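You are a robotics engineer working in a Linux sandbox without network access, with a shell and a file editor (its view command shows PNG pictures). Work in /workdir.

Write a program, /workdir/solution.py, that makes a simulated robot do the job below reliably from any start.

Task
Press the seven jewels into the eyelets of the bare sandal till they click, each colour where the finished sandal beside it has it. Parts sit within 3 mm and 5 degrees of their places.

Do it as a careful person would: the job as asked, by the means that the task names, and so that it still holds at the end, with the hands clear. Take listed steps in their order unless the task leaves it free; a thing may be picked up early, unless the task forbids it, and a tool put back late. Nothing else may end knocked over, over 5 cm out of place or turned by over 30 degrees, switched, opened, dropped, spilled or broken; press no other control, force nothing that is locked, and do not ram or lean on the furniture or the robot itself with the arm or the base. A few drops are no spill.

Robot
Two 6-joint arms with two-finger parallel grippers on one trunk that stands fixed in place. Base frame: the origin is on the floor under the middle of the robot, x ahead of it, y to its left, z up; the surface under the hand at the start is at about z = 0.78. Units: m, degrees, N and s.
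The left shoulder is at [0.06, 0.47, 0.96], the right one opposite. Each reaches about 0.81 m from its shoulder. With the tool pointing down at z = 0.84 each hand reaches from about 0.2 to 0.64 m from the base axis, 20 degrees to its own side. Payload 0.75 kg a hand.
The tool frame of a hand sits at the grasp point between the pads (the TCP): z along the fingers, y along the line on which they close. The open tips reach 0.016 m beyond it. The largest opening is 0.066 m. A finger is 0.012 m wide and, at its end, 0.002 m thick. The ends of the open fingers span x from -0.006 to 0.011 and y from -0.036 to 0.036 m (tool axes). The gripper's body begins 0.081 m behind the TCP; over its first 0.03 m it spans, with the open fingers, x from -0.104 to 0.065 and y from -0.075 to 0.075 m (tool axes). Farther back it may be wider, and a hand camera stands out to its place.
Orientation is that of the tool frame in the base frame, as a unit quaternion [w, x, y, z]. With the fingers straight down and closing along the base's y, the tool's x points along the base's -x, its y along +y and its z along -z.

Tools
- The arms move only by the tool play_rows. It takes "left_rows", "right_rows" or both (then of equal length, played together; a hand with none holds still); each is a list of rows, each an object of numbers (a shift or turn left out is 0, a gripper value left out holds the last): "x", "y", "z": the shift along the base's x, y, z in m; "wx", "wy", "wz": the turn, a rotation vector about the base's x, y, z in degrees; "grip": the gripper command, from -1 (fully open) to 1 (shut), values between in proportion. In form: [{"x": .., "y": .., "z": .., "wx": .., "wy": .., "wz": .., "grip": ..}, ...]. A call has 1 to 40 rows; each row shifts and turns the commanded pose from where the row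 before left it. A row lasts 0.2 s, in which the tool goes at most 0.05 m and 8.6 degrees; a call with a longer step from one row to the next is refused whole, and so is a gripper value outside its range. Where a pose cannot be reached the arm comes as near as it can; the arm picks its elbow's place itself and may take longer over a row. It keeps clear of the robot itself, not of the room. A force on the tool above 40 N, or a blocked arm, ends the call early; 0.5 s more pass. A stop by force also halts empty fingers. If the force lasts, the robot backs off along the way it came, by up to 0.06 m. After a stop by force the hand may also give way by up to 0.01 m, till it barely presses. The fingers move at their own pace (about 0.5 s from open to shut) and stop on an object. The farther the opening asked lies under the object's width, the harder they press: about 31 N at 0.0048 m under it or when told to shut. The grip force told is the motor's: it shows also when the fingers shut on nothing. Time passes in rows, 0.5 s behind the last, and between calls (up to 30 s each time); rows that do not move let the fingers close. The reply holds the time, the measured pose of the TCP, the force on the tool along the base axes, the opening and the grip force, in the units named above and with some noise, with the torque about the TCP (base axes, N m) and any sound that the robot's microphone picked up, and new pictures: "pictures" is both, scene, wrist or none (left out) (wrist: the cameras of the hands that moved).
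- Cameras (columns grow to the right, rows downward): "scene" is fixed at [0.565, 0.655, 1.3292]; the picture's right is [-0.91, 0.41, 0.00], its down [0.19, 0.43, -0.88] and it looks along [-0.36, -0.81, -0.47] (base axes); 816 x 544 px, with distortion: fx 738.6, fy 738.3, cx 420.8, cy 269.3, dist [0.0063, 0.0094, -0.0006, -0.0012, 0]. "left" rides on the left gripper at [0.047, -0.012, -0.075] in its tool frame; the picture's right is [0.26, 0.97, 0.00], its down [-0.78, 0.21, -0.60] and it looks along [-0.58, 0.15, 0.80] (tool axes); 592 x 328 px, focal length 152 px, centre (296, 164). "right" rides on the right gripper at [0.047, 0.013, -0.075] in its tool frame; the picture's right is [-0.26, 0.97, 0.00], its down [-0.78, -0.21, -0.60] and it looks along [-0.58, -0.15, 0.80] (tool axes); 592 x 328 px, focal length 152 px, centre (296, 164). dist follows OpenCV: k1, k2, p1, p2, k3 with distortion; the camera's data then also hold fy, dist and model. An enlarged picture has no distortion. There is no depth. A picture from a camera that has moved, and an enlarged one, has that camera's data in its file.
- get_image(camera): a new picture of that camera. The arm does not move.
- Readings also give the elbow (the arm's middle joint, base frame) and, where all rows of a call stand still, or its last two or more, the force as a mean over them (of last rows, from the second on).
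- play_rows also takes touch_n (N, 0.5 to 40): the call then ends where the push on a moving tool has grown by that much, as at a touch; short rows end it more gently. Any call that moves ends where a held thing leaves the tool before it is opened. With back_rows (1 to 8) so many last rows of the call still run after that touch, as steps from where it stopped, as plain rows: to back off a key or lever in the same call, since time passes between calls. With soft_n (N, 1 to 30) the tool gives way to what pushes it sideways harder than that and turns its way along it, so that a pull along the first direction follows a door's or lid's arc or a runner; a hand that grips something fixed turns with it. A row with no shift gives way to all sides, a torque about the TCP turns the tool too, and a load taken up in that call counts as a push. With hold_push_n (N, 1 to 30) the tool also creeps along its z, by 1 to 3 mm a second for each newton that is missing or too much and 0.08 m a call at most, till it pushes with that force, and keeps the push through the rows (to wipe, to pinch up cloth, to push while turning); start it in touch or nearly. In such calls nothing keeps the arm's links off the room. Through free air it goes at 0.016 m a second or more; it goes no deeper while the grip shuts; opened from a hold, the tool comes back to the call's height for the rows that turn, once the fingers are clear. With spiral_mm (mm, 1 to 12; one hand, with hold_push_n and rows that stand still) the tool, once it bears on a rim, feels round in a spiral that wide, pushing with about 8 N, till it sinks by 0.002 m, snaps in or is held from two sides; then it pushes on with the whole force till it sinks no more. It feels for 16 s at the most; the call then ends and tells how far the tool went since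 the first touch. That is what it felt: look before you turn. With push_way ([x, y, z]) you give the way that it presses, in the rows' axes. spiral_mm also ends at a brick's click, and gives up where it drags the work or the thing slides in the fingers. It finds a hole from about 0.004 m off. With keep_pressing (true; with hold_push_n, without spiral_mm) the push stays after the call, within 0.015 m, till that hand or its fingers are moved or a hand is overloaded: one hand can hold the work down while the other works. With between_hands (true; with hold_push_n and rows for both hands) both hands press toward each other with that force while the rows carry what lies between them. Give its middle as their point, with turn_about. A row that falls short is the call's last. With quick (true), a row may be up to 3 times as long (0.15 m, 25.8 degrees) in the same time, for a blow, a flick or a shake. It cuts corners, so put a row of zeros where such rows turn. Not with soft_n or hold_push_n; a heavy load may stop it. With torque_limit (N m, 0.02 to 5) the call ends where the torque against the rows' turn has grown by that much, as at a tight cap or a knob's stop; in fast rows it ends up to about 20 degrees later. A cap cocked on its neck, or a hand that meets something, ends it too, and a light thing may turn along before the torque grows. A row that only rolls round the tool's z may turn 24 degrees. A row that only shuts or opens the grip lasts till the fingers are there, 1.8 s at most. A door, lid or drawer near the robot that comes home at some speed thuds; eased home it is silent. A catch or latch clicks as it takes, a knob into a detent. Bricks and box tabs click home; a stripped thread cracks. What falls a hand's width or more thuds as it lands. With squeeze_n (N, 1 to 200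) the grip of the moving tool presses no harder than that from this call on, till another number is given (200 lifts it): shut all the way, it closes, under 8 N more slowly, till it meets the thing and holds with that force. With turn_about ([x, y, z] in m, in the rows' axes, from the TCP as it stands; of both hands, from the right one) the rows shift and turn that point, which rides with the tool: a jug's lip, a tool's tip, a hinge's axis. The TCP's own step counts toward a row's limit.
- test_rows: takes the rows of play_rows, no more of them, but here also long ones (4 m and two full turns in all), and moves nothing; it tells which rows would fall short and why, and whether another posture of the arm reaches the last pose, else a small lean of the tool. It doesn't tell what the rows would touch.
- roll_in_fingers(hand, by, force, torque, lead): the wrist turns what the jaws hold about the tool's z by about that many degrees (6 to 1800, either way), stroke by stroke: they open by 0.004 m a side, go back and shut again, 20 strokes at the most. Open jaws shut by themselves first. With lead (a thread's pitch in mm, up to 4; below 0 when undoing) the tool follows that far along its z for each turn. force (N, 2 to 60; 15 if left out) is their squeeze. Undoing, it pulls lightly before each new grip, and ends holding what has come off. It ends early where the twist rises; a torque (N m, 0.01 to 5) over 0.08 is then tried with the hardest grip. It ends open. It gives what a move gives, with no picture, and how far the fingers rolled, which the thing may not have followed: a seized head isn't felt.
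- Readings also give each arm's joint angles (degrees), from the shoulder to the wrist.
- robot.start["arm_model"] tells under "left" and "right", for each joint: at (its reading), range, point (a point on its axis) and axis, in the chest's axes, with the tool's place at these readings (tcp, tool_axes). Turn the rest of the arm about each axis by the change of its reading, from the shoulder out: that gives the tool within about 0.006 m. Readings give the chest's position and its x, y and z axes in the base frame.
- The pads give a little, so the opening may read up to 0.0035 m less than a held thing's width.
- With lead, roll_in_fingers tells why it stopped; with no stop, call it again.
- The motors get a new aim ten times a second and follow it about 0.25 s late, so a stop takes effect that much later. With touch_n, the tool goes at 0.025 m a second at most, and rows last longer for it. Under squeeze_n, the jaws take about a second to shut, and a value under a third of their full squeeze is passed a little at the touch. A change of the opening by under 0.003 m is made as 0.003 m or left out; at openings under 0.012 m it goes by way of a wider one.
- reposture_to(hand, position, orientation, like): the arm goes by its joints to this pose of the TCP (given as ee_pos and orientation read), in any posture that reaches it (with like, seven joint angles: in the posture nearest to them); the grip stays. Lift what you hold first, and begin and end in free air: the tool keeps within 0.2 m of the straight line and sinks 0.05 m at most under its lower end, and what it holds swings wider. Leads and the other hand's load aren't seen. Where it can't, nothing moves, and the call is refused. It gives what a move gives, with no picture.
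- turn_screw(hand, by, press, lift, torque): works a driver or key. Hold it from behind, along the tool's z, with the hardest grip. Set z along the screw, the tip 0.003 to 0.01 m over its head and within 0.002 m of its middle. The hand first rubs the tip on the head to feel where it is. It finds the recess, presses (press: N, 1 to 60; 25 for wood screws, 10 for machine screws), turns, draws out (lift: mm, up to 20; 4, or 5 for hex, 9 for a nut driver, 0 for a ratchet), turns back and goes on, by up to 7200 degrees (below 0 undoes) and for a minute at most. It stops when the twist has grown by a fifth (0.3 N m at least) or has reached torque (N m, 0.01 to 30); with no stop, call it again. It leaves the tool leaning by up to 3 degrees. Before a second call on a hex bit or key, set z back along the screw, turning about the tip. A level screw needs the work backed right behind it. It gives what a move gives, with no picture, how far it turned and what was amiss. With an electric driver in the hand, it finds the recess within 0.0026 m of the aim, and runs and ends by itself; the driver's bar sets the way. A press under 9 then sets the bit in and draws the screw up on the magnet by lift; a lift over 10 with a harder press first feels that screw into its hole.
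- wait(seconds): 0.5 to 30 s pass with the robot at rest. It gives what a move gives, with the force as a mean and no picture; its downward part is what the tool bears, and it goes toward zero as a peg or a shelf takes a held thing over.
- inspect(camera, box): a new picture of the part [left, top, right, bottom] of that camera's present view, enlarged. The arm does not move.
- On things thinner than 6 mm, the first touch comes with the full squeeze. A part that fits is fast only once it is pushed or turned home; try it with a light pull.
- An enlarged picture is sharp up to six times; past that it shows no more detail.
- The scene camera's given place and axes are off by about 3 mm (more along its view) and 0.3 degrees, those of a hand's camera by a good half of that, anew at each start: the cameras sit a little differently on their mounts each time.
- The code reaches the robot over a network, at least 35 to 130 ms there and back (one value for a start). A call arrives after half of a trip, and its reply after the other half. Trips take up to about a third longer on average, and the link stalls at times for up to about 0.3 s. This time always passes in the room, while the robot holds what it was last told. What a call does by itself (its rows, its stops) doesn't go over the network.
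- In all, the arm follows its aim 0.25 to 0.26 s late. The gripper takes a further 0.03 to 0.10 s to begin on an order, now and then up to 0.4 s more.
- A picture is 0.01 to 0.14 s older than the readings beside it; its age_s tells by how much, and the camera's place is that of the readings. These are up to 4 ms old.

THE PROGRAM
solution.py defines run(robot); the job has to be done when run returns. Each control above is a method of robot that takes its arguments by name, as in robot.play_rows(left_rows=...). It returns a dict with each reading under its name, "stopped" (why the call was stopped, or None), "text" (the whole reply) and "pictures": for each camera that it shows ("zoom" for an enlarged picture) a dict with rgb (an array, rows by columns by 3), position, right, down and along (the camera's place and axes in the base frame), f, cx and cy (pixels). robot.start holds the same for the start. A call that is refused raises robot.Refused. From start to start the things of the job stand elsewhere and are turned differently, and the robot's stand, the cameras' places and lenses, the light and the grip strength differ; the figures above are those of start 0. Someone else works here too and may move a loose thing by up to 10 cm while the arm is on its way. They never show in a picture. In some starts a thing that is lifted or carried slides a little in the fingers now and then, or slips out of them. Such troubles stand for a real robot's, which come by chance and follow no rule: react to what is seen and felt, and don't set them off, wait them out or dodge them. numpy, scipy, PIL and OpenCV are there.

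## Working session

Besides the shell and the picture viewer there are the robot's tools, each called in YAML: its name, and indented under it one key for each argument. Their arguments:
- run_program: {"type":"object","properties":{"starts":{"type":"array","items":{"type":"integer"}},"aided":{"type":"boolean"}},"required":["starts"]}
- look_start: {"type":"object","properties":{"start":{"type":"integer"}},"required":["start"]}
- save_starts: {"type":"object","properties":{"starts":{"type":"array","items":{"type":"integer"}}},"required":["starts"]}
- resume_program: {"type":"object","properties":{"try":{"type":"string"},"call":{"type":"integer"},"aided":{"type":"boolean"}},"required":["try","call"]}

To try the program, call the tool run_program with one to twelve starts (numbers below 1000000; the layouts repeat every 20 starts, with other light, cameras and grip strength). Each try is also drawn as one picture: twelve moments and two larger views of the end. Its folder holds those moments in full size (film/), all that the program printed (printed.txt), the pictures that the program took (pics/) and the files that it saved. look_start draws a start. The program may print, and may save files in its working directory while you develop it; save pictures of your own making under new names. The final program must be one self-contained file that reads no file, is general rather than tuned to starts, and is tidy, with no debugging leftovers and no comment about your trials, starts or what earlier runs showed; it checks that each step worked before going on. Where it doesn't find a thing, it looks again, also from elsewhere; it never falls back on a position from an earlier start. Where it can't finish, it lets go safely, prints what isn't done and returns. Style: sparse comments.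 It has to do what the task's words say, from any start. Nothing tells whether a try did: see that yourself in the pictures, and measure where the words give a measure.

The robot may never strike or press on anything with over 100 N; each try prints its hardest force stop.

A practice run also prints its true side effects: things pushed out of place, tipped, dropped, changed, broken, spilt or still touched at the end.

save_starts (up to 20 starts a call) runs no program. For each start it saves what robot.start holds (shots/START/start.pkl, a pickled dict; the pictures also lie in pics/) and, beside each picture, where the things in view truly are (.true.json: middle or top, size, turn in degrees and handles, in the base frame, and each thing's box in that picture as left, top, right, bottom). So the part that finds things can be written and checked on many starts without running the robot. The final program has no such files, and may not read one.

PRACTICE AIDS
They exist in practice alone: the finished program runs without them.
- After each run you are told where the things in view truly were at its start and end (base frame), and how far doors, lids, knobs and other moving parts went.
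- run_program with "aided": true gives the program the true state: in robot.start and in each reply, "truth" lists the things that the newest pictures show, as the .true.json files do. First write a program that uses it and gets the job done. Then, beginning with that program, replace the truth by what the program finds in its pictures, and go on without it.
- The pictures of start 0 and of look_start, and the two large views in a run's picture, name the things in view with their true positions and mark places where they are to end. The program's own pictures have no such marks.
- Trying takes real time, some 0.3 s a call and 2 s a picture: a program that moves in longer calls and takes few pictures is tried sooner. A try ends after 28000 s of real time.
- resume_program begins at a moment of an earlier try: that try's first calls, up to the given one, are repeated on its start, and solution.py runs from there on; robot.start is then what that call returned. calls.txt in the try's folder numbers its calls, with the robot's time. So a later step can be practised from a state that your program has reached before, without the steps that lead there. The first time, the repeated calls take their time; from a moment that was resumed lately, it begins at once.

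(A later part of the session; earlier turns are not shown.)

```bash
cd /workdir; cat src/c_arm.py
```

```text
# ---------------------------------------------------------------- arms

JOINTS = [0, 1, 3, 4, 5, 6]
STIFFNESS = np.array([45.0, 148.0, 130.0, 20.0, 20.0, 20.0])
FULL_OPENING = 0.066


class Chain:
    """Kinematics of one arm."""

    def __init__(self, model, chest):
        self.at = np.radians(np.array(model["at"])[JOINTS])
        self.range = np.radians(np.array(model["range"])[JOINTS])
        self.points = chest(np.array(model["point"])[JOINTS])
        self.axes = unit(np.array(model["axis"])[JOINTS]) @ chest.R.T
        self.tool = chest * Pose(Rotation.from_matrix(np.array(model["tool_axes"]).T).as_matrix(), model["tcp"])
        self.shoulder = self.points[1]

    def forward(self, q):
        R, t, points, axes = np.eye(3), np.zeros(3), [], []
        for point, axis, change in zip(self.points, self.axes, q - self.at):
            points.append(R @ point + t)
            axes.append(R @ axis)
            R = R @ turn(axis * change)
            t = points[-1] - R @ point
        pose = Pose(R, t) * self.tool
        return pose, np.vstack([np.cross(axes, pose.p - np.array(points)).T, np.transpose(axes)])

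    def inverse(self, pose, q):
        """Joint angles for the pose, found from q on, and what remains of the way."""
        q = np.array(q, float)
        for _ in range(40):
            now, J = self.forward(q)
            miss = now.to(pose)
            if np.abs(miss).max() < 1e-6:
                break
            step = np.linalg.solve(J.T @ J + (1e-7 + 0.01 * miss @ miss) * np.eye(6), J.T @ miss)
            q += step / max(1.0, np.abs(step).max() / 0.5)
        return q, norm(miss)

    def posture(self, pose):
        """Elbow-up joint angles for the pose, or None if it is not well within reach."""
        wrist = pose.p - 0.2 * pose.z - self.shoulder
        if norm(wrist) > 0.66:
            return None
        before = self.tool.p - 0.2 * self.tool.z - self.shoulder
        swing = np.arctan2(wrist[1], wrist[0]) - np.arctan2(before[1], before[0])
        q = np.array([self.at[0] + swing * self.axes[0, 2], 0.3, 1.3, 0.0, 1.3, 0.0])
        now = self.forward(q)[0]
        roll = turn_of(now.R.T @ turn_onto(pose.z, now.z) @ pose.R)[2]
        q[5] = roll * np.sign(self.axes[5] @ self.tool.z)
        q, miss = self.inverse(pose, q)
        q[3:] = (q[3:] + np.pi) % (2 * np.pi) - np.pi
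        if q[4] < 0:
            q[3:] = q[3] - np.pi * np.sign(q[3]), -q[4], q[5] - np.pi * np.sign(q[5])
        inside = (q > self.range[:, 0] + 0.12).all() and (q < self.range[:, 1] - 0.08).all()
        return q if miss < 1e-4 and inside and q[2] > np.radians(30) and q[4] > np.radians(12) else None


class Arm:
    """Moves one arm exactly, by leading each joint's command by what its friction holds back."""

    def __init__(self, robot, side, sounds):
        start = robot.start
        self.robot, self.side, self.sounds = robot, side, sounds
        self.chain = Chain(start["arm_model"][side], Pose(np.array(start["chest axes"]).T, start["chest position"]))
        self.lead, self.lean = np.zeros(6), np.zeros(3)
        self.read(start)

    def read(self, reply):
        w, x, y, z = reply[self.side + "_orientation"]
        told = Pose(Rotation.from_quat([x, y, z, w]).as_matrix(), reply[self.side + "_ee_pos"])
        self.pose = self.plumbed(told)
        q = np.radians(np.array(reply[self.side + "_joint angles"])[JOINTS])
        model, J = self.chain.forward(q)
        weight = np.array([9.0, 9.0, 9.0, 1.0, 1.0, 1.0])
        self.q = q + np.linalg.solve(J.T @ (weight[:, None] * J) + np.eye(6), J.T @ (weight * model.to(told)))
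        self.width = reply[self.side + "_gripper_width"]
        self.force = np.array(reply.get(self.side + "_mean force", reply[self.side + "_contact_force"]))
        self.hear(reply)

    def hear(self, reply):
        self.sounds.extend(str(reply.get("heard", "")).split(", "))

    @property
    def grounded(self):
        return self.force[2] > 9

    def plane(self, pose):
        return frame_along(UP, pose.p - self.chain.shoulder)

    def plumbed(self, pose, sign=1):
        """The pose with the hand's lean against its readings put in, or taken out."""
        return Pose(turn(sign * self.plane(pose) @ self.lean) @ pose.R, pose.p)

    def slack(self):
        out = norm((self.pose.p - self.chain.shoulder)[:2])
        return np.radians([0.14, 0.2 + 1.1 * out, 0.4, 0.16, 0.2, 0.1])

    def play(self, poses, grip=None, rest=0, **options):
        rows = []
        for a, b in zip(poses, poses[1:]):
            step = a.to(b)
            parts = int(max(norm(step[:3]) / 0.049, np.degrees(norm(step[3:])) / 8.5)) + 1
            values = np.r_[step[:3], np.degrees(step[3:])] / parts
            rows += [dict(zip(("x", "y", "z", "wx", "wy", "wz"), map(float, values))) for _ in range(parts)]
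        rows += [{} for _ in range(rest)]
        if grip is not None:
            rows[0]["grip"] = float(grip)
        for k in range(0, len(rows), 40):
            reply = self.robot.play_rows(**{self.side + "_rows": rows[k:k + 40]}, **options)
            self.read(reply)
            if reply["stopped"]:
                break
        return reply["stopped"]

    def near_posture(self, goal):
        """Joint angles for a goal close by; joints that hardly need to move are left where they stick."""
        q = self.chain.inverse(goal, self.q)[0]
        stays = np.abs(q - self.q) < np.radians([0.05, 0.05, 0.6, 0.1, 0.05, 0.4])
        J = self.chain.forward(q)[1] * np.array([1, 1, 1, 0.03, 0.03, 0.03])[:, None]
        back = (self.q - q) * stays
        free = J * ~stays
        return q + back - np.linalg.solve(free.T @ free + 1e-5 * np.eye(6), free.T @ J @ back)

    def move(self, goal, pace=0.035, rest=1):
        way, goal = self.pose.to(goal), self.plumbed(goal, -1)
        q0, q1 = self.q, self.chain.posture(goal)
        if q1 is None or (norm(way[:3]) < 0.1 and norm(way[3:]) < 0.5):
            q1 = self.near_posture(goal)
        p0, p1 = self.chain.forward(q0)[0].p, self.chain.forward(q1)[0].p
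        count = int(max(norm(p1 - p0) / pace, np.abs(q1 - q0).max() / 0.13)) + 1
        track = [q0]
        for s in np.r_[np.arange(1, count), count - 0.35, count - 0.1, count] / count:
            q = q0 + s * (q1 - q0)
            track.append(self.chain.inverse(Pose(self.chain.forward(q)[0].R, p0 + s * (p1 - p0)), q)[0])
        slack, lead = self.slack(), self.lead
        aims = [q0 + lead]
        for before, q in zip(track, track[1:]):
            lead = np.clip(lead + 40 * (q - before), -slack, slack)
            if len(aims) == 1:
                aims.append(q0 + 0.5 * (self.lead + lead))
            aims.append(q + lead)
        stopped = self.play([self.chain.forward(q)[0] for q in aims], rest=rest)
        self.lead = aims[-1] - self.q
        if not self.grounded:
            self.lead = np.clip(self.lead, -slack, slack) if norm(q1 - q0) < 0.05 else lead
        if stopped:
            self.lead = np.zeros(6)
            raise Failed(f"the {self.side} arm was stopped ({stopped})")

    def shift(self, step, pace=0.035):
        self.move(self.pose.shifted(step), pace)

    def travel(self, goal, clear=TABLE + 0.125):
        """Goes to the goal at a height that clears the sandals."""
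        for pose in (self.pose, goal):
            if pose.p[2] < clear - 0.005:
                self.move(pose.shifted(UP * (clear - pose.p[2])))
        self.move(goal)

    def bend_elbow(self):
        """Leads out of a stretched posture: with the wrist at its stop, only the elbow can pitch the tool farther."""
        cocked = np.r_[self.q[:4], self.chain.range[4, 1], self.q[5]]
        track = [*np.linspace(self.q, cocked, 5), *np.linspace(cocked, cocked + np.radians([0, -15, 30, 0, 0, 0]), 8)]
        self.play([self.chain.forward(q)[0] for q in track], rest=1)

    def strain(self, pose):
        """How awkward the pose is: a stretched arm is inexact, and the wrist must keep room to turn."""
        q = self.chain.posture(self.plumbed(pose, -1))
        if q is None:
            return np.inf
        q = np.degrees(q)
        return 2 * max(0, 58 - q[2]) + 2 * max(0, abs(q[5]) - 160) + max(0, 25 - q[4]) + max(0, abs(q[3]) - 100)

    def touch_down(self, pose):
        """Lowers the hand through the pose till something holds it up, then takes the load off."""
        self.move(pose.shifted(0.012 * UP), pace=0.008)
        for depth in np.arange(-0.006, 0.017, 0.004):
            goal = pose.shifted(-depth * UP)
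            self.move(goal, pace=0.003)
            if self.grounded or self.pose.p[2] - goal.p[2] > 0.004:
                break
        self.let_up(self.q + self.lead)

    def press(self, forces):
        """Presses straight down till it snaps or slides, then lets up. Each joint is led by what it will yield."""
        start, aim = self.plumbed(self.pose, -1), self.q + self.lead
        for force in forces:
            sunk = start.p[2] - self.pose.p[2]
            if "snap" in self.sounds or sunk > 0.004:
                break
            q = self.chain.inverse(start.shifted(-sunk * UP), self.q)[0]
            before, aim = aim, q + self.lead - force * self.chain.forward(q)[1][2] / STIFFNESS
            if self.play([self.chain.forward(q)[0] for q in np.linspace(before, aim, 4)], rest=3):
                return
        self.let_up(aim)

    def let_up(self, aim):
        self.play([self.chain.forward(q)[0] for q in np.linspace(aim, self.q, 4)])
        self.lead = np.zeros(6)
```

```bash
cd /workdir && cat src/f_hand.py src/g_plan.py; sed -n 330,480p src/h_job.py; cat src/z_run.py
```

```text
# ---------------------------------------------------------------- hands

TIP = 15.5 * MM
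PAD = 3.5 * MM
WAY_IN = np.array([0.15, 0, 1])
BODY = MM * np.array([(x, s * y, z) for s in (-1, 1) for x, y, z in
                      ((-104, 30, -81), (-104, 30, -120), (65, 35, -72), (-30, 75, -81), (30, 75, -81))])
PIN, CUP = "pin", "cup"
GRIP_WIDTH = {PIN: (2.6 * MM, 5.8 * MM), CUP: (11 * MM, 20 * MM)}
GOOD_FIT = 0.52


def finger_corners(opening, sign, back):
    """Corners of a finger's cross-section that far behind its tip, in the tool's frame."""
    inner, outer = sign * opening / 2, sign * (opening / 2 + 1.5 * MM + 0.415 * back)
    near, far = 9.6 * MM + 0.206 * back, -0.6 * MM - 0.116 * back
    return np.array([(x, y, TIP - back) for x, y in ((far, inner), (near, inner), (near, outer), (far, outer))])


def finger_parts(opening, eye):
    parts = []
    for sign in (-1, 1):
        tip, root = finger_corners(opening, sign, 0), finger_corners(opening, sign, 0.022)
        parts.append(joined([line(tip[2], root[2], 25), line(tip[0], tip[1], 14), line(tip[0], root[0], 20)]))
    return parts


@functools.lru_cache(maxsize=None)
def finger_points(opening):
    """Points that the fingertips pass on their way in, and points of the fingers higher up."""
    def section(back):
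        corners = np.array([finger_corners(opening, sign, back) for sign in (-1, 1)])
        return np.vstack([*corners, *(corners + np.roll(corners, 1, axis=1)) / 2])

    return (np.vstack([section(0) - back * MM * WAY_IN for back in (0, 3, 6, 10, 16)]),
            np.vstack([section(back * MM) for back in (3, 6, 10, 15, 22, 32, 45)]))


class Grasp:
    """Where a jewel with this axis is to sit in the tool's frame, and the opening that leaves it so much play."""

    def __init__(self, part, axis, play, shift=(0, 0, 0)):
        R = frame_along(axis)
        if part == PIN:
            width, place = 5 * MM, np.array([4.5 * MM, 0, TIP - 5.2 * MM])
            place += axis * (3 * MM - cup_gap(Pose(R, place)))
        else:
            width = extent(axis[1]) + extent(-axis[1])
            place = np.array([PAD, width / 2 - extent(axis[1]), TIP - 1.5 * MM - 3 * MM * norm(axis[:2])])
        self.part, self.local, self.opening = part, Pose(R, place + shift), round(width + play, 4)

    def tool(self, jewel, R, back=0.0):
        """The tool's pose nearest to the orientation R, that far short of the grasp."""
        R = turn_onto(R @ self.local.z, jewel.z) @ R
        return Pose(R, jewel.p - R @ (self.local.p + back * WAY_IN))

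    def misfit(self, local, grounded):
        """Fingers that stand on the ground are as deep as they can be, so a little more depth is not missed."""
        miss = local.p - self.local.p
        miss[2] -= grounded * np.clip(miss[2], 0, 1.5 * MM)
        along, leeway = miss @ self.local.z, (1.8 if self.part == PIN else 1.3) * MM
        return max(abs(along) / leeway, norm(miss - along * self.local.z) / 2.2e-3, angle(local.z, self.local.z) / 8)


def cup_gap(local):
    """Distance from fingers that close round the pin to the underside of the cup."""
    corners = np.vstack([finger_corners(0, 1, back)[:2] for back in (0, 0.013)])
    return ((local.p - corners) @ local.z).min() - HALF_CUP


class Hand(Arm):
    """An arm with its fingers and its camera."""

    def __init__(self, robot, side, sounds):
        super().__init__(robot, side, sounds)
        picture = robot.start["pictures"][side]
        self.given = self.pose.inv() * pose_of_picture(picture)
        self.mount = self.given
        self.wide = View(picture["rgb"], picture["f"], (picture["cx"], picture["cy"]), self.given)
        self.rest = Pose(DOWN, (0.33, np.copysign(0.33, self.chain.shoulder[1]), TABLE + 0.2))
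        self.held = None

    def look(self, place, radius):
        """A picture that shows a ball of this radius round place as large as it can."""
        wide, local = self.wide, self.pose.inv()(place)
        R = frame_along(local - wide.pose.p)
        uv = wide.project(local + circle(0, radius, 12)[0] @ R.T)
        half = np.clip((np.ptp(uv, axis=0) / wide.size).max(), 1 / 6, 0.99) * wide.size / 2
        middle = np.clip((uv.min(0) + uv.max(0)) / 2, half, wide.size - half)
        reply = self.robot.inspect(camera=self.side, box=[int(round(b)) for b in np.r_[middle - half, middle + half]])
        self.hear(reply)
        picture = reply["pictures"]["zoom"]
        tool = self.plumbed(pose_of_picture(picture) * self.given.inv())
        view = View(picture["rgb"], picture["f"], (picture["cx"], picture["cy"]), tool * self.mount)
        view.tool = tool
        for sign in (-1, 1):
            flare = 6 * MM * (sign * self.mount.p[1] > 0)
            view.hide(tool(np.vstack([finger_corners(self.width + MM, sign, 0),
                                      finger_corners(self.width + MM + flare, sign, 0.065)])))
        return view

    def plumb(self, view, thing):
        """Learns the hand's lean from a thing that stands level, and sets the view and the thing right."""
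        R = turn_onto(thing.z, UP)
        self.lean += turn_of(R) @ self.plane(self.pose)
        fix = Pose(R, self.pose.p - R @ self.pose.p)
        self.pose, view.tool, view.pose = fix * self.pose, fix * view.tool, fix * view.pose
        return fix * thing

    def calibrate(self):
        """Finds where the camera sits relative to the open fingertips."""
        self.open_to(FULL_OPENING)
        best = 0.4
        for step in ((0, 0, 0), (0.06, 0, 0), (-0.03, 0, 0.05), (-0.08, 0, 0)):
            if self.q[2] < np.radians(18):
                self.bend_elbow()
            with contextlib.suppress(Failed):
                self.move(self.rest.shifted(step))
            view = self.look(self.pose([PAD, 0, TIP - 0.006]), 0.026)
            view.hidden[:] = 0
            spread = np.array([0.004] * 3 + [1e-4] * 3)
            fingers, fit = fit_parts(view, functools.partial(finger_parts, FULL_OPENING), view.tool, 0.005, spread)
            if fit > best:
                best, self.mount = fit, fingers.inv() * view.pose
            if fit > 0.55:
                break

    def open_to(self, opening):
        self.held = None
        self.play([], grip=1 - 2 * opening / FULL_OPENING, rest=2, squeeze_n=200)

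    def holds(self, part):
        return self.held is not None and GRIP_WIDTH[part][0] < self.width < GRIP_WIDTH[part][1]

    @property
    def loaded(self):
        return self.holds(PIN) or self.holds(CUP)

    def over(self, place, distance, slant=0.13):
        """The most upright pose from which the camera sees place ahead of the fingers."""
        local = np.array([self.given.p[0] - slant * (distance - self.given.p[2]), 0, distance])
        across = cross(place - self.chain.shoulder, UP)
        poses = [Pose(R, place - R @ local) for R in (about(across, tilt) @ DOWN for tilt in range(0, 60, 8))]
        costs = [0.4 * self.strain(pose) + angle(pose.z, -UP) for pose in poses]
        if min(costs) == np.inf:
            raise Failed(f"the {self.side} hand does not reach there")
        return poses[int(np.argmin(costs))]

    def see(self, place, within, axis=None, cone=35):
        """The jewel near place; looks a second time, more widely, before it gives up."""
        for within, axis in ((within, axis), (max(1.5 * within, 0.015), None)):
            view = self.look(place, within + 0.014)
            jewel = find_jewel(view, place, within, axis, cone)
            if jewel and (jewel.score > GOOD_FIT or (within < 0.01 and jewel.fit > 0.7)):
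                jewel.local = view.tool.inv() * jewel.pose
                return jewel
        raise Failed("the jewel is not where it was")

    def see_held(self):
        guess = self.pose * self.held
        jewel = self.see(guess.p, 0.006, guess.z)
        self.held = jewel.local
        return jewel

    def approach(self, jewel, grasp, R):
        """Comes within a short way of the grasp; the jewel's pose as it shows from there."""
        self.open_to(grasp.opening)
        self.move(grasp.tool(jewel, R, 0.04), 0.025)
        found = self.see(jewel.p, 0.018, jewel.z)
        end_on = abs(jewel.z @ unit(found.eye - jewel.p)) > 0.9
        return Pose(jewel.R, found.pose.p) if end_on else found.pose

    def take(self, jewel, grasp, R):
        """Closes in on the jewel, picture by picture, and grips it."""
        planned = jewel.z
        for back, within, pace, tries in ((0.02, 0.008, 0.008, 3), (0.007, 0.005, 0.004, 1)):
            for _ in range(tries):
                self.move(grasp.tool(jewel, R, back), pace)
                found = self.see(jewel.p, within, jewel.z)
                jewel = found.pose
                if angle(jewel.z, planned) > 18:
                    raise Failed("the jewel lies otherwise than it seemed")
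                if norm((found.local.p - grasp.local.p - back * WAY_IN)[:2]) < 1.3 * MM:
                    break
        for leeway in (1.0, 1.0, 1.1, 1.2, 1.3, 1.5):
            goal = grasp.tool(jewel, R)
            self.move(goal, pace=0.003)
            blocked = self.grounded or (goal.p - self.pose.p) @ goal.z > 4.5 * MM
            found = self.see(jewel.p, 0.005, jewel.z)
            jewel = found.pose
            if grasp.misfit(found.local, blocked) < leeway:
                break
            if blocked:
                raise Failed("something is in the fingers' way")
        else:
            raise Failed("the fingers do not get round the jewel")
        self.held = self.snug_up(found, grasp).local if grasp.part == PIN else found.local
        for squeeze in (6, 200):
            self.play([], grip=1, rest=4, squeeze_n=squeeze)
            if not self.holds(grasp.part):
                self.open_to(grasp.opening)
                raise Failed("the fingers did not close on the jewel")

    def snug_up(self, found, grasp):
        """With the fingers nearly shut round the pin, moves them up to the cup, so that they get all of the pin."""
        self.play([], grip=1 - 2 * 8 * MM / FULL_OPENING, rest=3, squeeze_n=6)
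        for _ in range(4):
            gap = cup_gap(found.local)
            if gap < 1.9 * MM:
                break
            miss = (found.local.p - grasp.local.p) * [1, 0, 1]
            miss += found.local.z * (gap - 0.9 * MM - miss @ found.local.z)
            step = self.pose.R @ miss
            step[2] = max(step[2], 0.0) if self.grounded else step[2]
            self.shift(step, pace=0.004)
            found = self.see(found.pose.p, 0.005, found.pose.z)
        return found


# ---------------------------------------------------------------- planning

# Between two hands at a wider angle than this, the grippers' bodies come too near the work.
WIDEST_PITCH = 126
STAND_OFF = 0.09


def awkwardness(tool, jewel, straps):
    """Cost of a tool's pose at a jewel by its lean and by how near its body comes to things."""
    tilt, skew = angle(tool.z, -UP), abs(90 - angle(tool.R[:, 1], UP))
    body = tool(BODY)
    room = body[:, 2].min() - np.clip(TABLE + 0.012, jewel.p[2], jewel.p[2] + 0.004)
    for strap in straps:
        near = np.linalg.norm((body - strap.p)[:, :2], axis=1) < 0.1
        room = min([room, *(body[near, 2] - strap.p[2] - 0.02)])
    if tilt > 47 or skew > 32 or room < 0.006:
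        return np.inf
    return 0.8 * tilt + skew + (max(0.0, 0.035 - room) + 20 * max(0.0, 0.012 - room)) / MM


def cheapest(hand, options):
    """Of options (cost, tool pose, ...), the best once the arm's strain is counted in."""
    best = (np.inf,)
    for cost, tool, *more in sorted(options, key=lambda option: option[0]):
        if cost >= best[0]:
            break
        cost += hand.strain(tool)
        if cost < best[0] and hand.strain(tool.shifted(-STAND_OFF * tool.R @ WAY_IN)) < np.inf:
            best = (cost, tool, *more)
    return best


def tightness(tool, grasp, eye, blocks, room):
    """Cost of the fingers coming nearer to the blocks than room, in mm, and of blocks that hide the jewel."""
    sight = grasp.local.p + np.outer((0.012, 0.02, 0.03, 0.045), unit(eye - grasp.local.p))
    tips, higher, seen = (min([np.inf] + [block.clearance(tool(points)).min() for block in blocks]) / MM
                          for points in (*finger_points(grasp.opening), sight))
    touching = tips < 0.5 or higher < -1.5
    return 10 * max(0, room - tips) + 8 * max(0, room - 2 - higher) + 60 * touching + 5 * max(0, 3 - seen)


def ways_to_grasp(jewel):
    """Part, cost and tool orientation. At pitch 0 the fingers come along the jewel's axis from the stone's side.

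    Only a grasp from the side at the pin lets the other hand take the cup; the others serve to lay the jewel anew."""
    frame, tippy = frame_along(jewel.z, UP), 110 < angle(jewel.z, UP) < 165
    for spin in range(0, 360, 10):
        for pitch in range(88, 181, 7):
            cost = max(0.8 * (pitch - 102), 1.2 * (102 - pitch)) if pitch < WIDEST_PITCH else 1.5 * pitch - 100
            yield PIN, cost + 70 * tippy, frame @ about(UP, spin) @ about(LEFT, pitch - 180)
        for pitch in range(-138, 139, 6):
            cost = 70 + 3 * max(0, abs(abs(pitch) - 90) - 42) + 5 * (pitch < 0)
            yield CUP, cost, frame @ about(UP, spin) @ about(LEFT, pitch - 180)
        for tilt in (-46, -42, -36, -15, 0, 15):
            R = about(UP, spin) @ about(LEFT, tilt) @ DOWN
            skew = np.arcsin(min(abs(jewel.z @ R[:, 1]), 1))
            if skew > 0.25 or tilt < -15:
                yield CUP, 90 + 20 * np.sin(2 * skew) + 50 * (tilt < -15), R


def variants(part):
    """Cost, play and shift in mm, for the plain grasp and for those in tight places."""
    if part == PIN:
        return [(0, 10, 0 * LEFT), (4, 6, 0 * LEFT), (8, 6, 1.5 * LEFT), (8, 6, -1.5 * LEFT)]
    return [(0, 8, 0 * AHEAD)] + [(5 + 2 * abs(x), 5.5, x * AHEAD) for x in (0, 3, -3)]


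def plan_grasp(hand, jewel, parts, blocks, straps, tried):
    """Cost, tool pose and grasp; after each miss the fingers get more room and come another way."""
    options = []
    blocks = [block for block in blocks if block.beside(jewel.p) < 0.06]
    for part, cost, R in ways_to_grasp(jewel):
        if part not in parts or R[2, 2] > -0.68 or abs(R[2, 1]) > 0.54:
            continue
        cost += sum(25 * (part == used) * (1 + (angle(R[:, 0], x) < 40)) for used, x in tried)
        for extra, play, shift in variants(part):
            plain = Grasp(part, jewel.z @ R, play * MM, shift * MM)
            tips = plain.tool(jewel, R)(finger_points(plain.opening)[0])
            lift = max(0.0, lowest(jewel) + 0.8 * MM - tips[:, 2].min())
            grasp = Grasp(part, jewel.z @ R, play * MM, shift * MM - lift * R[2])
            tool = grasp.tool(jewel, R)
            tight = tightness(tool, grasp, hand.mount.p, blocks, 3.5 + 1.5 * min(len(tried), 3))
            if lift < 3.5 * MM:
                options.append((cost + extra + tight + 4 * lift / MM + awkwardness(tool, jewel, straps), tool, grasp))
            if tight == 0:
                break
    return cheapest(hand, options)


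def plan_laying(hand, spot, straps):
    """Cost and tool pose for laying the held jewel on its side, as flat as the hand's body allows."""
    across = LEFT if abs(hand.held.z[1]) < 0.25 else cross(hand.held.z, UP)
    held = Pose(frame_along(hand.held.z, across) @ about(UP, 90), hand.held.p)
    outward = unit((spot - hand.chain.shoulder) * [1, 1, 0])
    options = []
    for yaw, tilt, spin in itertools.product(range(0, 360, 20), range(0, 181, 5), (0, 180)):
        jewel = Pose(about(UP, yaw) @ about(LEFT, tilt) @ about(UP, spin), spot)
        tool = jewel * held.inv()
        if tool.z[2] < -0.68:
            cost = 2 * abs(tilt - 90) + 4 * max(0, abs(tilt - 90) - 12) - 25 * tool.z @ outward
            options.append((cost + awkwardness(tool, jewel, straps), tool))
    return cheapest(hand, options)


def free_spots(views, hands, straps):
    """Yields places for a jewel with nothing round them, well on the table and within reach, the best first."""
    pixel, size = 2.5 * MM, (72, 240)
    corner = np.array([straps[0].p[0] - 0.04, -0.45])
    x, y = corner[:, None, None] + pixel * (np.mgrid[:size[1], :size[0]][::-1] + 0.5)
    costs = [np.ones_like(x)]
    for view in views:
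        rgb, hidden = view.plan(TABLE + 0.006, corner, pixel / 2, (2 * size[0], 2 * size[1]))
        edges = np.where(hidden, 1, np.max(edge_sectors(rgb, hidden), axis=0)).astype(np.float32)
        edges = cv2.resize(edges ** 2, size, interpolation=cv2.INTER_AREA)
        costs.append(cv2.GaussianBlur(edges, (0, 0), 0.022 / pixel))
    cost = np.min(costs, axis=0) + 1.5 * np.maximum(0, straps[0].p[0] + 0.04 - x)
    for hand in hands:
        far = np.hypot(x - hand.chain.shoulder[0], y - hand.chain.shoulder[1])
        cost += 0.3 * np.maximum(0, far - 0.48) + 3 * np.maximum(0, far - 0.62)
    for strap in straps:
        cost += np.hypot(x - strap.p[0], y - strap.p[1]) < 0.15
    for _ in range(12):
        best = np.unravel_index(cost.argmin(), cost.shape)
        yield np.array([x[best], y[best], TABLE + 0.008])
        cost[np.hypot(x - x[best], y - y[best]) < 0.04] = np.inf


def chroma(tone):
    """A stone's colour, whatever its brightness and however much glare pales it."""
    light = np.log(np.asarray(tone) + 15)
    light -= light.mean()
    return light / np.hypot(norm(light), 0.3)
    def lift_off(self, k):
        self.left.shift(0.03 * self.strap.z, pace=0.015)
        self.in_doubt = not self.clicked[k]

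    def count_clicks(self):
        """A pop does not tell which jewel came loose, so all are suspect till as many have clicked again."""
        self.fast = max(0, self.fast + self.sounds.count("snap") - self.sounds.count("pop"))
        if "pop" in self.sounds:
            print("A jewel has come loose again.")
            self.reviewed, self.in_doubt = False, True
        self.sounds.clear()
        if self.fast < sum(self.clicked):
            self.clicked, self.pressings = list(NONE_SET), [0] * len(EYELETS)
        elif self.fast == sum(self.filled) and not self.in_doubt:
            self.clicked = list(self.filled)

    def press_with_tips(self, k):
        """Presses with the fingertips astride the stone's top, where they cannot slip off."""
        hand = self.left
        self.pressings[k] += 1
        self.reviewed, self.in_doubt = False, True
        hand.open_to(0.01)
        self.come_over(k, ASTRIDE, 0.045)
        self.close_in(k, 0.015, 0.008)
        self.line_up(k, 0.006)
        self.press(k, range(5, 10 + 8 * self.pressings[k], 4))
        self.lift_off(k)

    def pull_out(self, k):
        hand = self.left
        grasp = Grasp(CUP, -UP, 9 * MM)
        self.reviewed, self.in_doubt = False, True
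        hand.open_to(FULL_OPENING)
        self.come_over(k, grasp.local)
        jewel, R = hand.see(self.strap(EYELETS[k] + SEAT), 0.006, self.strap.z).pose, hand.pose.R
        hand.take(hand.approach(jewel, grasp, R), grasp, R)
        self.filled[k] = self.clicked[k] = False
        self.miscoloured = []
        hand.shift(0.02 * self.strap.z, pace=0.004)

    def review(self):
        """Looks which eyelets hold a jewel, and whether each stands upright and has the sample's colour."""
        hand = self.left
        hand.open_to(FULL_OPENING)
        self.come_over(0, Pose(DOWN, (0.03, 0, TIP)), 0.07)
        view = hand.look(self.strap.p, 0.05)
        for k, bare in enumerate(bare_eyelets(view, self.strap)):
            jewel = Jewel(view, self.strap * Pose(p=EYELETS[k] + SEAT), 0.002, 0.15)
            self.filled[k] = not bare and jewel.fit > 0.45 and angle(jewel.pose.z, self.strap.z) < 25
            self.clicked[k] = self.clicked[k] and self.filled[k]
        tones = stone_tones(view, self.strap)
        self.miscoloured = [k for k, tone in enumerate(tones) if self.filled[k] and k not in self.eyelets_like(tone)]
        if self.fast > sum(self.filled):
            self.fast = sum(self.clicked)
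        self.reviewed, self.in_doubt = True, False

    # ------------------------------------------------------------ course of the work

    def withdraw(self, hand):
        if norm(hand.pose.p - hand.rest.p) > 0.03:
            hand.travel(hand.rest)

    def back_off(self):
        """After a step that did not work: the hands go back the way they came, keeping what they hold."""
        for hand in (self.left, self.right):
            with contextlib.suppress(Failed, self.robot.Refused):
                if not hand.loaded:
                    hand.held = None
                if norm(hand.pose.p - hand.rest.p) > 0.03 and (hand.held is None or hand.pose.p[2] < TABLE + 0.1):
                    hand.shift(-0.04 * hand.pose.z, pace=0.015)

    def step(self):
        unfastened = [k for k in range(len(EYELETS)) if self.filled[k] and not self.clicked[k]]
        unfastened.sort(key=lambda k: (self.pressings[k], k != self.latest))
        for hand in (self.left, self.right):
            if not hand.loaded:
                hand.held = None
        if self.tones is None:
            self.study_sandals()
        elif self.left.holds(CUP):
            self.set_jewel()
        elif self.right.holds(PIN) and self.fumbles < 3:
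            self.hand_over()
        elif self.right.held is not None:
            self.lay(self.right)
        elif self.in_doubt or (all(self.clicked) and not self.reviewed):
            self.review()
        elif self.miscoloured:
            self.pull_out(self.miscoloured[0])
        elif not unfastened:
            self.fetch()
        elif self.pressings[unfastened[0]] < MOST_PRESSINGS:
            self.press_with_tips(unfastened[0])
        else:
            self.pull_out(unfastened[0])

    def work(self):
        for hand in (self.left, self.right):
            hand.calibrate()
        patience, best, trouble = PATIENCE, 0, "the steps do not lead on"
        while patience > 0 and not (all(self.clicked) and self.reviewed and not self.miscoloured):
            patience -= 1
            try:
                self.step()
            except (Failed, self.robot.Refused) as failure:
                trouble = failure
                print(f"A step did not work: {failure}.")
                patience -= 10 if isinstance(failure, NotFound) else 1
                self.back_off()
            self.count_clicks()
            if sum(self.clicked) > best:
                patience, best = PATIENCE, sum(self.clicked)
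        self.finish(trouble)

    def finish(self, trouble):
        for hand in (self.left, self.right):
            for _ in range(3):
                with contextlib.suppress(Failed, self.robot.Refused):
                    if hand.loaded:
                        self.lay(hand)
            with contextlib.suppress(Failed, self.robot.Refused):
                self.withdraw(hand)
        lacking = ", ".join(name for k, name in enumerate(PLACES) if not self.clicked[k] or k in self.miscoloured)
        if lacking:
            print(f"Not done: no jewel of the right colour has clicked into these eyelets: {lacking}; {trouble}.")
        elif not self.reviewed:
            print(f"All seven jewels have clicked in, but the last look at them is not done; {trouble}.")
        else:
            print("All seven jewels have clicked in and match the sample.")


def run(robot):
    Job(robot).work()
```

```bash
cd /workdir && cat cp.py; grep -n "left the tool\|thud" runs/038_start419/calls.txt | head; head -5 runs/038_start419/calls.txt; wc -l runs/038_start419/calls.txt; grep -l "left the tool" runs/*/printed.txt | wc -l; ls runs | wc -l; grep -h "left the tool" runs/*/printed.txt | sort | uniq -c
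```

```text
# cp.py RUN_startS t0 t1 : camera poses of a final-build run with the durations of the calls between them
import glob,json,numpy as np,sys
d='runs/'+sys.argv[1]
C=[l.split() for l in open(d+'/calls.txt')]
T=[float(c[1]) for c in C]
I=[i for i,c in enumerate(C) if c[3]=='inspect']
F=sorted(glob.glob(d+'/pics/*_zoom.json'),key=lambda f:int(f.split('/')[-1].split('_')[0]))
prev=-1
for i,f in zip(I,F):
    j=json.load(open(f)); n=f.split('/')[-1].split('_')[0]
    durs=[T[k]-T[k-1] for k in range(prev+1,i)]; prev=i
    if float(sys.argv[2])<T[i]<float(sys.argv[3]): print(n,C[i][0],T[i],np.round(j['position'],2),np.round(j['along'],1),int(j['f']),' '.join('%.1f'%x for x in durs))
1 1.0 s play_rows
2 4.5 s play_rows
3 4.6 s inspect
4 5.8 s play_rows
5 8.2 s play_rows
954 runs/038_start419/calls.txt
8
172
      1 A step did not work: the left arm was stopped (stopped in row 4 (left hand): the held thing left the tool; the commanded pose is now the measured one).
      1 A step did not work: the right arm was stopped (stopped in row 14 (right hand): the held thing left the tool; the commanded pose is now the measured one).
      1 A step did not work: the right arm was stopped (stopped in row 35 (right hand): the held thing left the tool; the commanded pose is now the measured one).
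      3 A step did not work: the right arm was stopped (stopped in row 5 (right hand): the held thing left the tool; the commanded pose is now the measured one).
      1 A step did not work: the right arm was stopped (stopped in row 6 (right hand): the held thing left the tool; the commanded pose is now the measured one).
      1 A step did not work: the right arm was stopped (stopped in row 8 (right hand): the held thing left the tool; the commanded pose is now the measured one).
```

View /workdir/runs/038_start419/film.png

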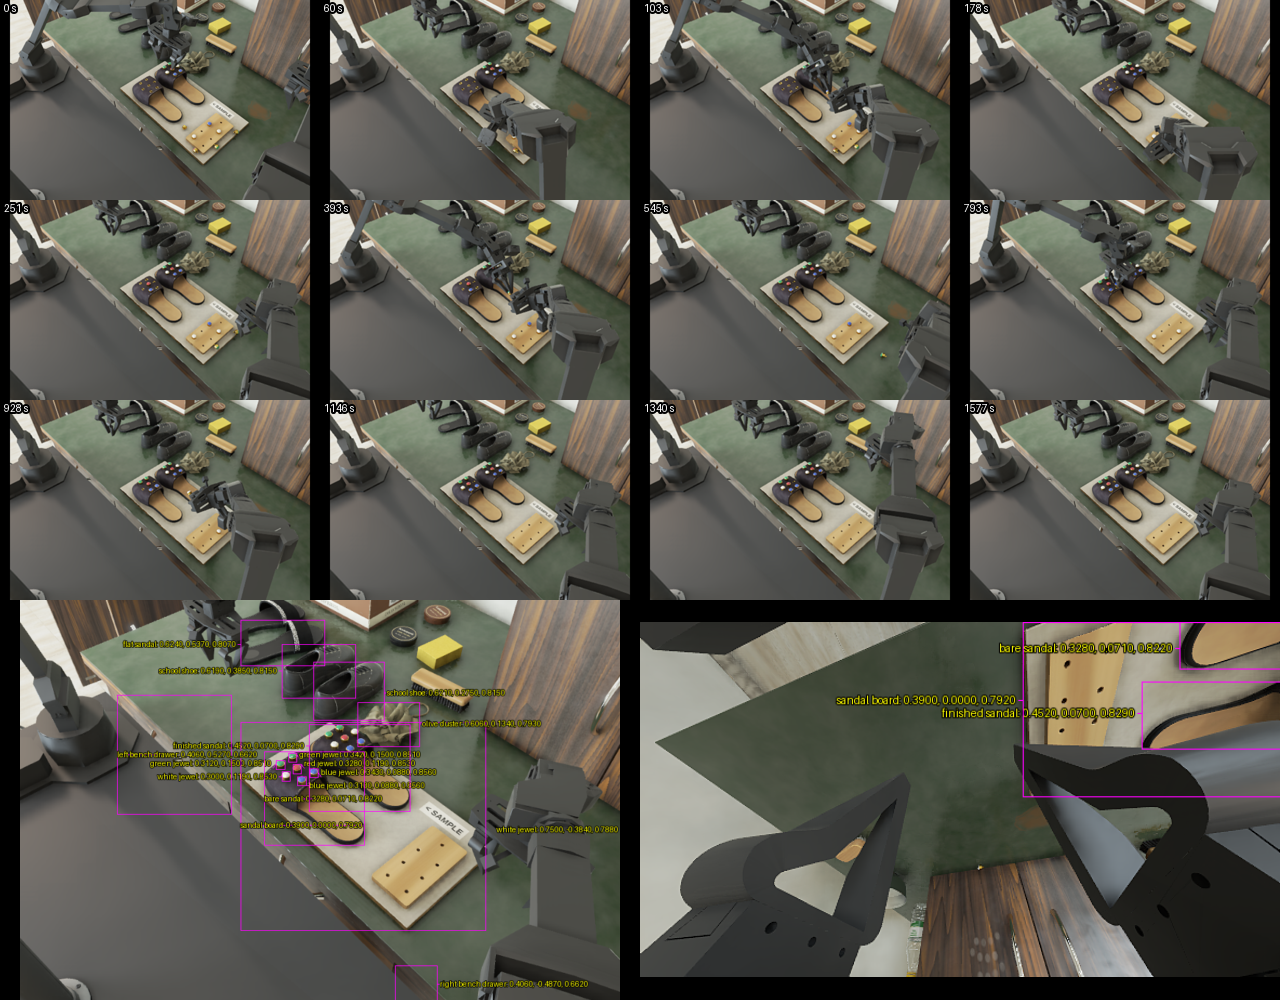

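```bash
cd /workdir && grep -l "left the tool" runs/*/printed.txt runs/*/log.txt 2>/dev/null; grep -l "thud" runs/*/log.txt | head -40; cat ctx.py; python3 cp.py 038_start419 430 620
```

```text
runs/025_start101/printed.txt
runs/027_start111/printed.txt
runs/029_start303/printed.txt
runs/033_start303/printed.txt
runs/035_start404/printed.txt
runs/038_start414/printed.txt
runs/038_start416/printed.txt
runs/038_start419/printed.txt
runs/022_start6/log.txt
runs/023_start21/log.txt
runs/023_start24/log.txt
runs/024_start25/log.txt
runs/027_start111/log.txt
runs/029_start303/log.txt
runs/033_start303/log.txt
runs/018_start6/log.txt
runs/019_start17/log.txt
runs/022_start6/log.txt
import sys,re
# ctx.py RUN PATTERN [nth] [lines before] : log context
L=[l for l in open(f'/workdir/runs/{sys.argv[1]}/log.txt').read().split('\n') if '    spot' not in l]
I=[i for i,l in enumerate(L) if re.search(sys.argv[2],l)]
nb=int(sys.argv[4]) if len(sys.argv)>4 else 8; na=int(sys.argv[5]) if len(sys.argv)>5 else 0
for n in (sys.argv[3].split(',') if len(sys.argv)>3 else ['0']):
    if int(n)>=len(I): continue
    i=I[int(n)]; print('--',sys.argv[1])
    for l in L[max(0,i-nb):i+1+na]: print(re.sub(r'\s+',' ',re.sub(r" tone .*|, 'push_way[^}]*| fit\d\.\d\d|jewel (?=s)",'',l[:4]+l[11:]))[:150])
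304 267 435.6 [ 0.37 -0.22  0.98] [ 0.6 -0.2 -0.8] 733 6.1 2.5
305 268 436.1 [ 0.37 -0.22  0.98] [ 0.6 -0.2 -0.8] 304 
310 272 445.8 [ 0.47 -0.27  0.92] [-0.4  0.5 -0.8] 630 6.3 1.2 2.1
312 274 448.1 [ 0.47 -0.26  0.9 ] [-0.4  0.5 -0.8] 827 2.2
314 276 450.1 [ 0.47 -0.26  0.91] [-0.4  0.5 -0.8] 835 1.8
316 278 452.0 [ 0.47 -0.26  0.91] [-0.4  0.5 -0.8] 842 1.8
318 280 454.5 [ 0.47 -0.27  0.89] [-0.4  0.5 -0.8] 908 2.4
320 282 456.9 [ 0.48 -0.27  0.88] [-0.4  0.5 -0.8] 875 2.3
322 284 459.0 [ 0.48 -0.27  0.88] [-0.4  0.5 -0.8] 861 2.0
328 289 466.3 [ 0.47 -0.27  0.91] [-0.4  0.5 -0.8] 832 2.2 1.5 1.8 1.7
345 305 500.0 [ 0.33 -0.18  1.12] [ 0.5 -0.2 -0.8] 383 2.3 2.9 2.0 2.1 1.8 1.9 1.8 1.9 1.2 1.3 1.3 2.2 2.1 1.9 6.9
348 308 508.8 [ 0.3  -0.35  0.99] [ 0.6 -0.1 -0.8] 745 5.8 2.8
349 309 509.2 [ 0.3  -0.35  0.99] [ 0.6 -0.1 -0.8] 322 
354 313 519.0 [ 0.37 -0.37  0.91] [-0.5  0.2 -0.9] 553 6.4 1.2 2.1
355 314 519.3 [ 0.37 -0.37  0.91] [-0.5  0.2 -0.9] 427 
360 319 532.5 [ 0.33 -0.18  1.12] [ 0.5 -0.2 -0.8] 380 2.2 2.3 1.9 6.6
363 322 540.0 [ 0.32 -0.29  0.99] [ 0.6 -0.1 -0.8] 733 4.7 2.7
364 323 540.4 [ 0.32 -0.29  0.99] [ 0.6 -0.1 -0.8] 326 
369 327 548.6 [ 0.41 -0.3   0.91] [-0.  -0.5 -0.9] 560 4.3 1.7 2.1
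371 329 550.9 [ 0.4  -0.29  0.9 ] [-0.  -0.4 -0.9] 745 2.1
373 331 553.2 [ 0.4  -0.29  0.89] [-0.  -0.4 -0.9] 780 2.1
375 333 555.5 [ 0.4  -0.28  0.88] [-0.  -0.4 -0.9] 777 2.1
378 336 558.8 [ 0.4  -0.28  0.88] [ 0.  -0.4 -0.9] 791 1.5 1.6
383 341 565.7 [ 0.4  -0.28  0.91] [ 0.  -0.4 -0.9] 745 1.8 1.4 1.9 1.6
386 344 571.2 [ 0.39 -0.09  0.99] [-0.2  0.2 -1. ] 745 2.2 3.2
390 347 576.2 [0.32 0.09 1.01] [ 0.6 -0.6 -0.6] 543 1.4 3.5
393 350 580.1 [0.3  0.04 0.97] [ 0.8 -0.4 -0.5] 622 1.5 2.3
395 352 582.8 [0.34 0.04 0.98] [ 0.5 -0.6 -0.6] 819 2.6
397 354 584.8 [0.34 0.04 0.98] [ 0.5 -0.6 -0.6] 827 1.9
399 356 587.5 [0.34 0.02 0.97] [ 0.5 -0.6 -0.6] 892 2.5
401 358 589.9 [0.34 0.02 0.97] [ 0.5 -0.6 -0.6] 842 2.3
403 360 591.9 [0.34 0.02 0.97] [ 0.5 -0.6 -0.6] 847 1.9
405 362 594.1 [0.34 0.02 0.97] [ 0.5 -0.6 -0.6] 861 2.1
411 368 606.5 [0.34 0.02 0.97] [ 0.5 -0.6 -0.6] 819 2.6 1.5 1.2 2.1 4.8
414 370 610.1 [0.3  0.14 1.01] [ 0.6  0.1 -0.8] 390 3.5
415 371 610.3 [0.3  0.14 1.01] [ 0.6  0.1 -0.8] 832 
417 373 612.8 [0.3  0.14 0.97] [ 0.6  0.1 -0.8] 353 2.3
419 375 615.1 [0.3  0.13 0.95] [ 0.6  0.1 -0.8] 330 2.1
421 377 617.3 [0.3  0.13 0.94] [ 0.6  0.1 -0.8] 290 2.1
```

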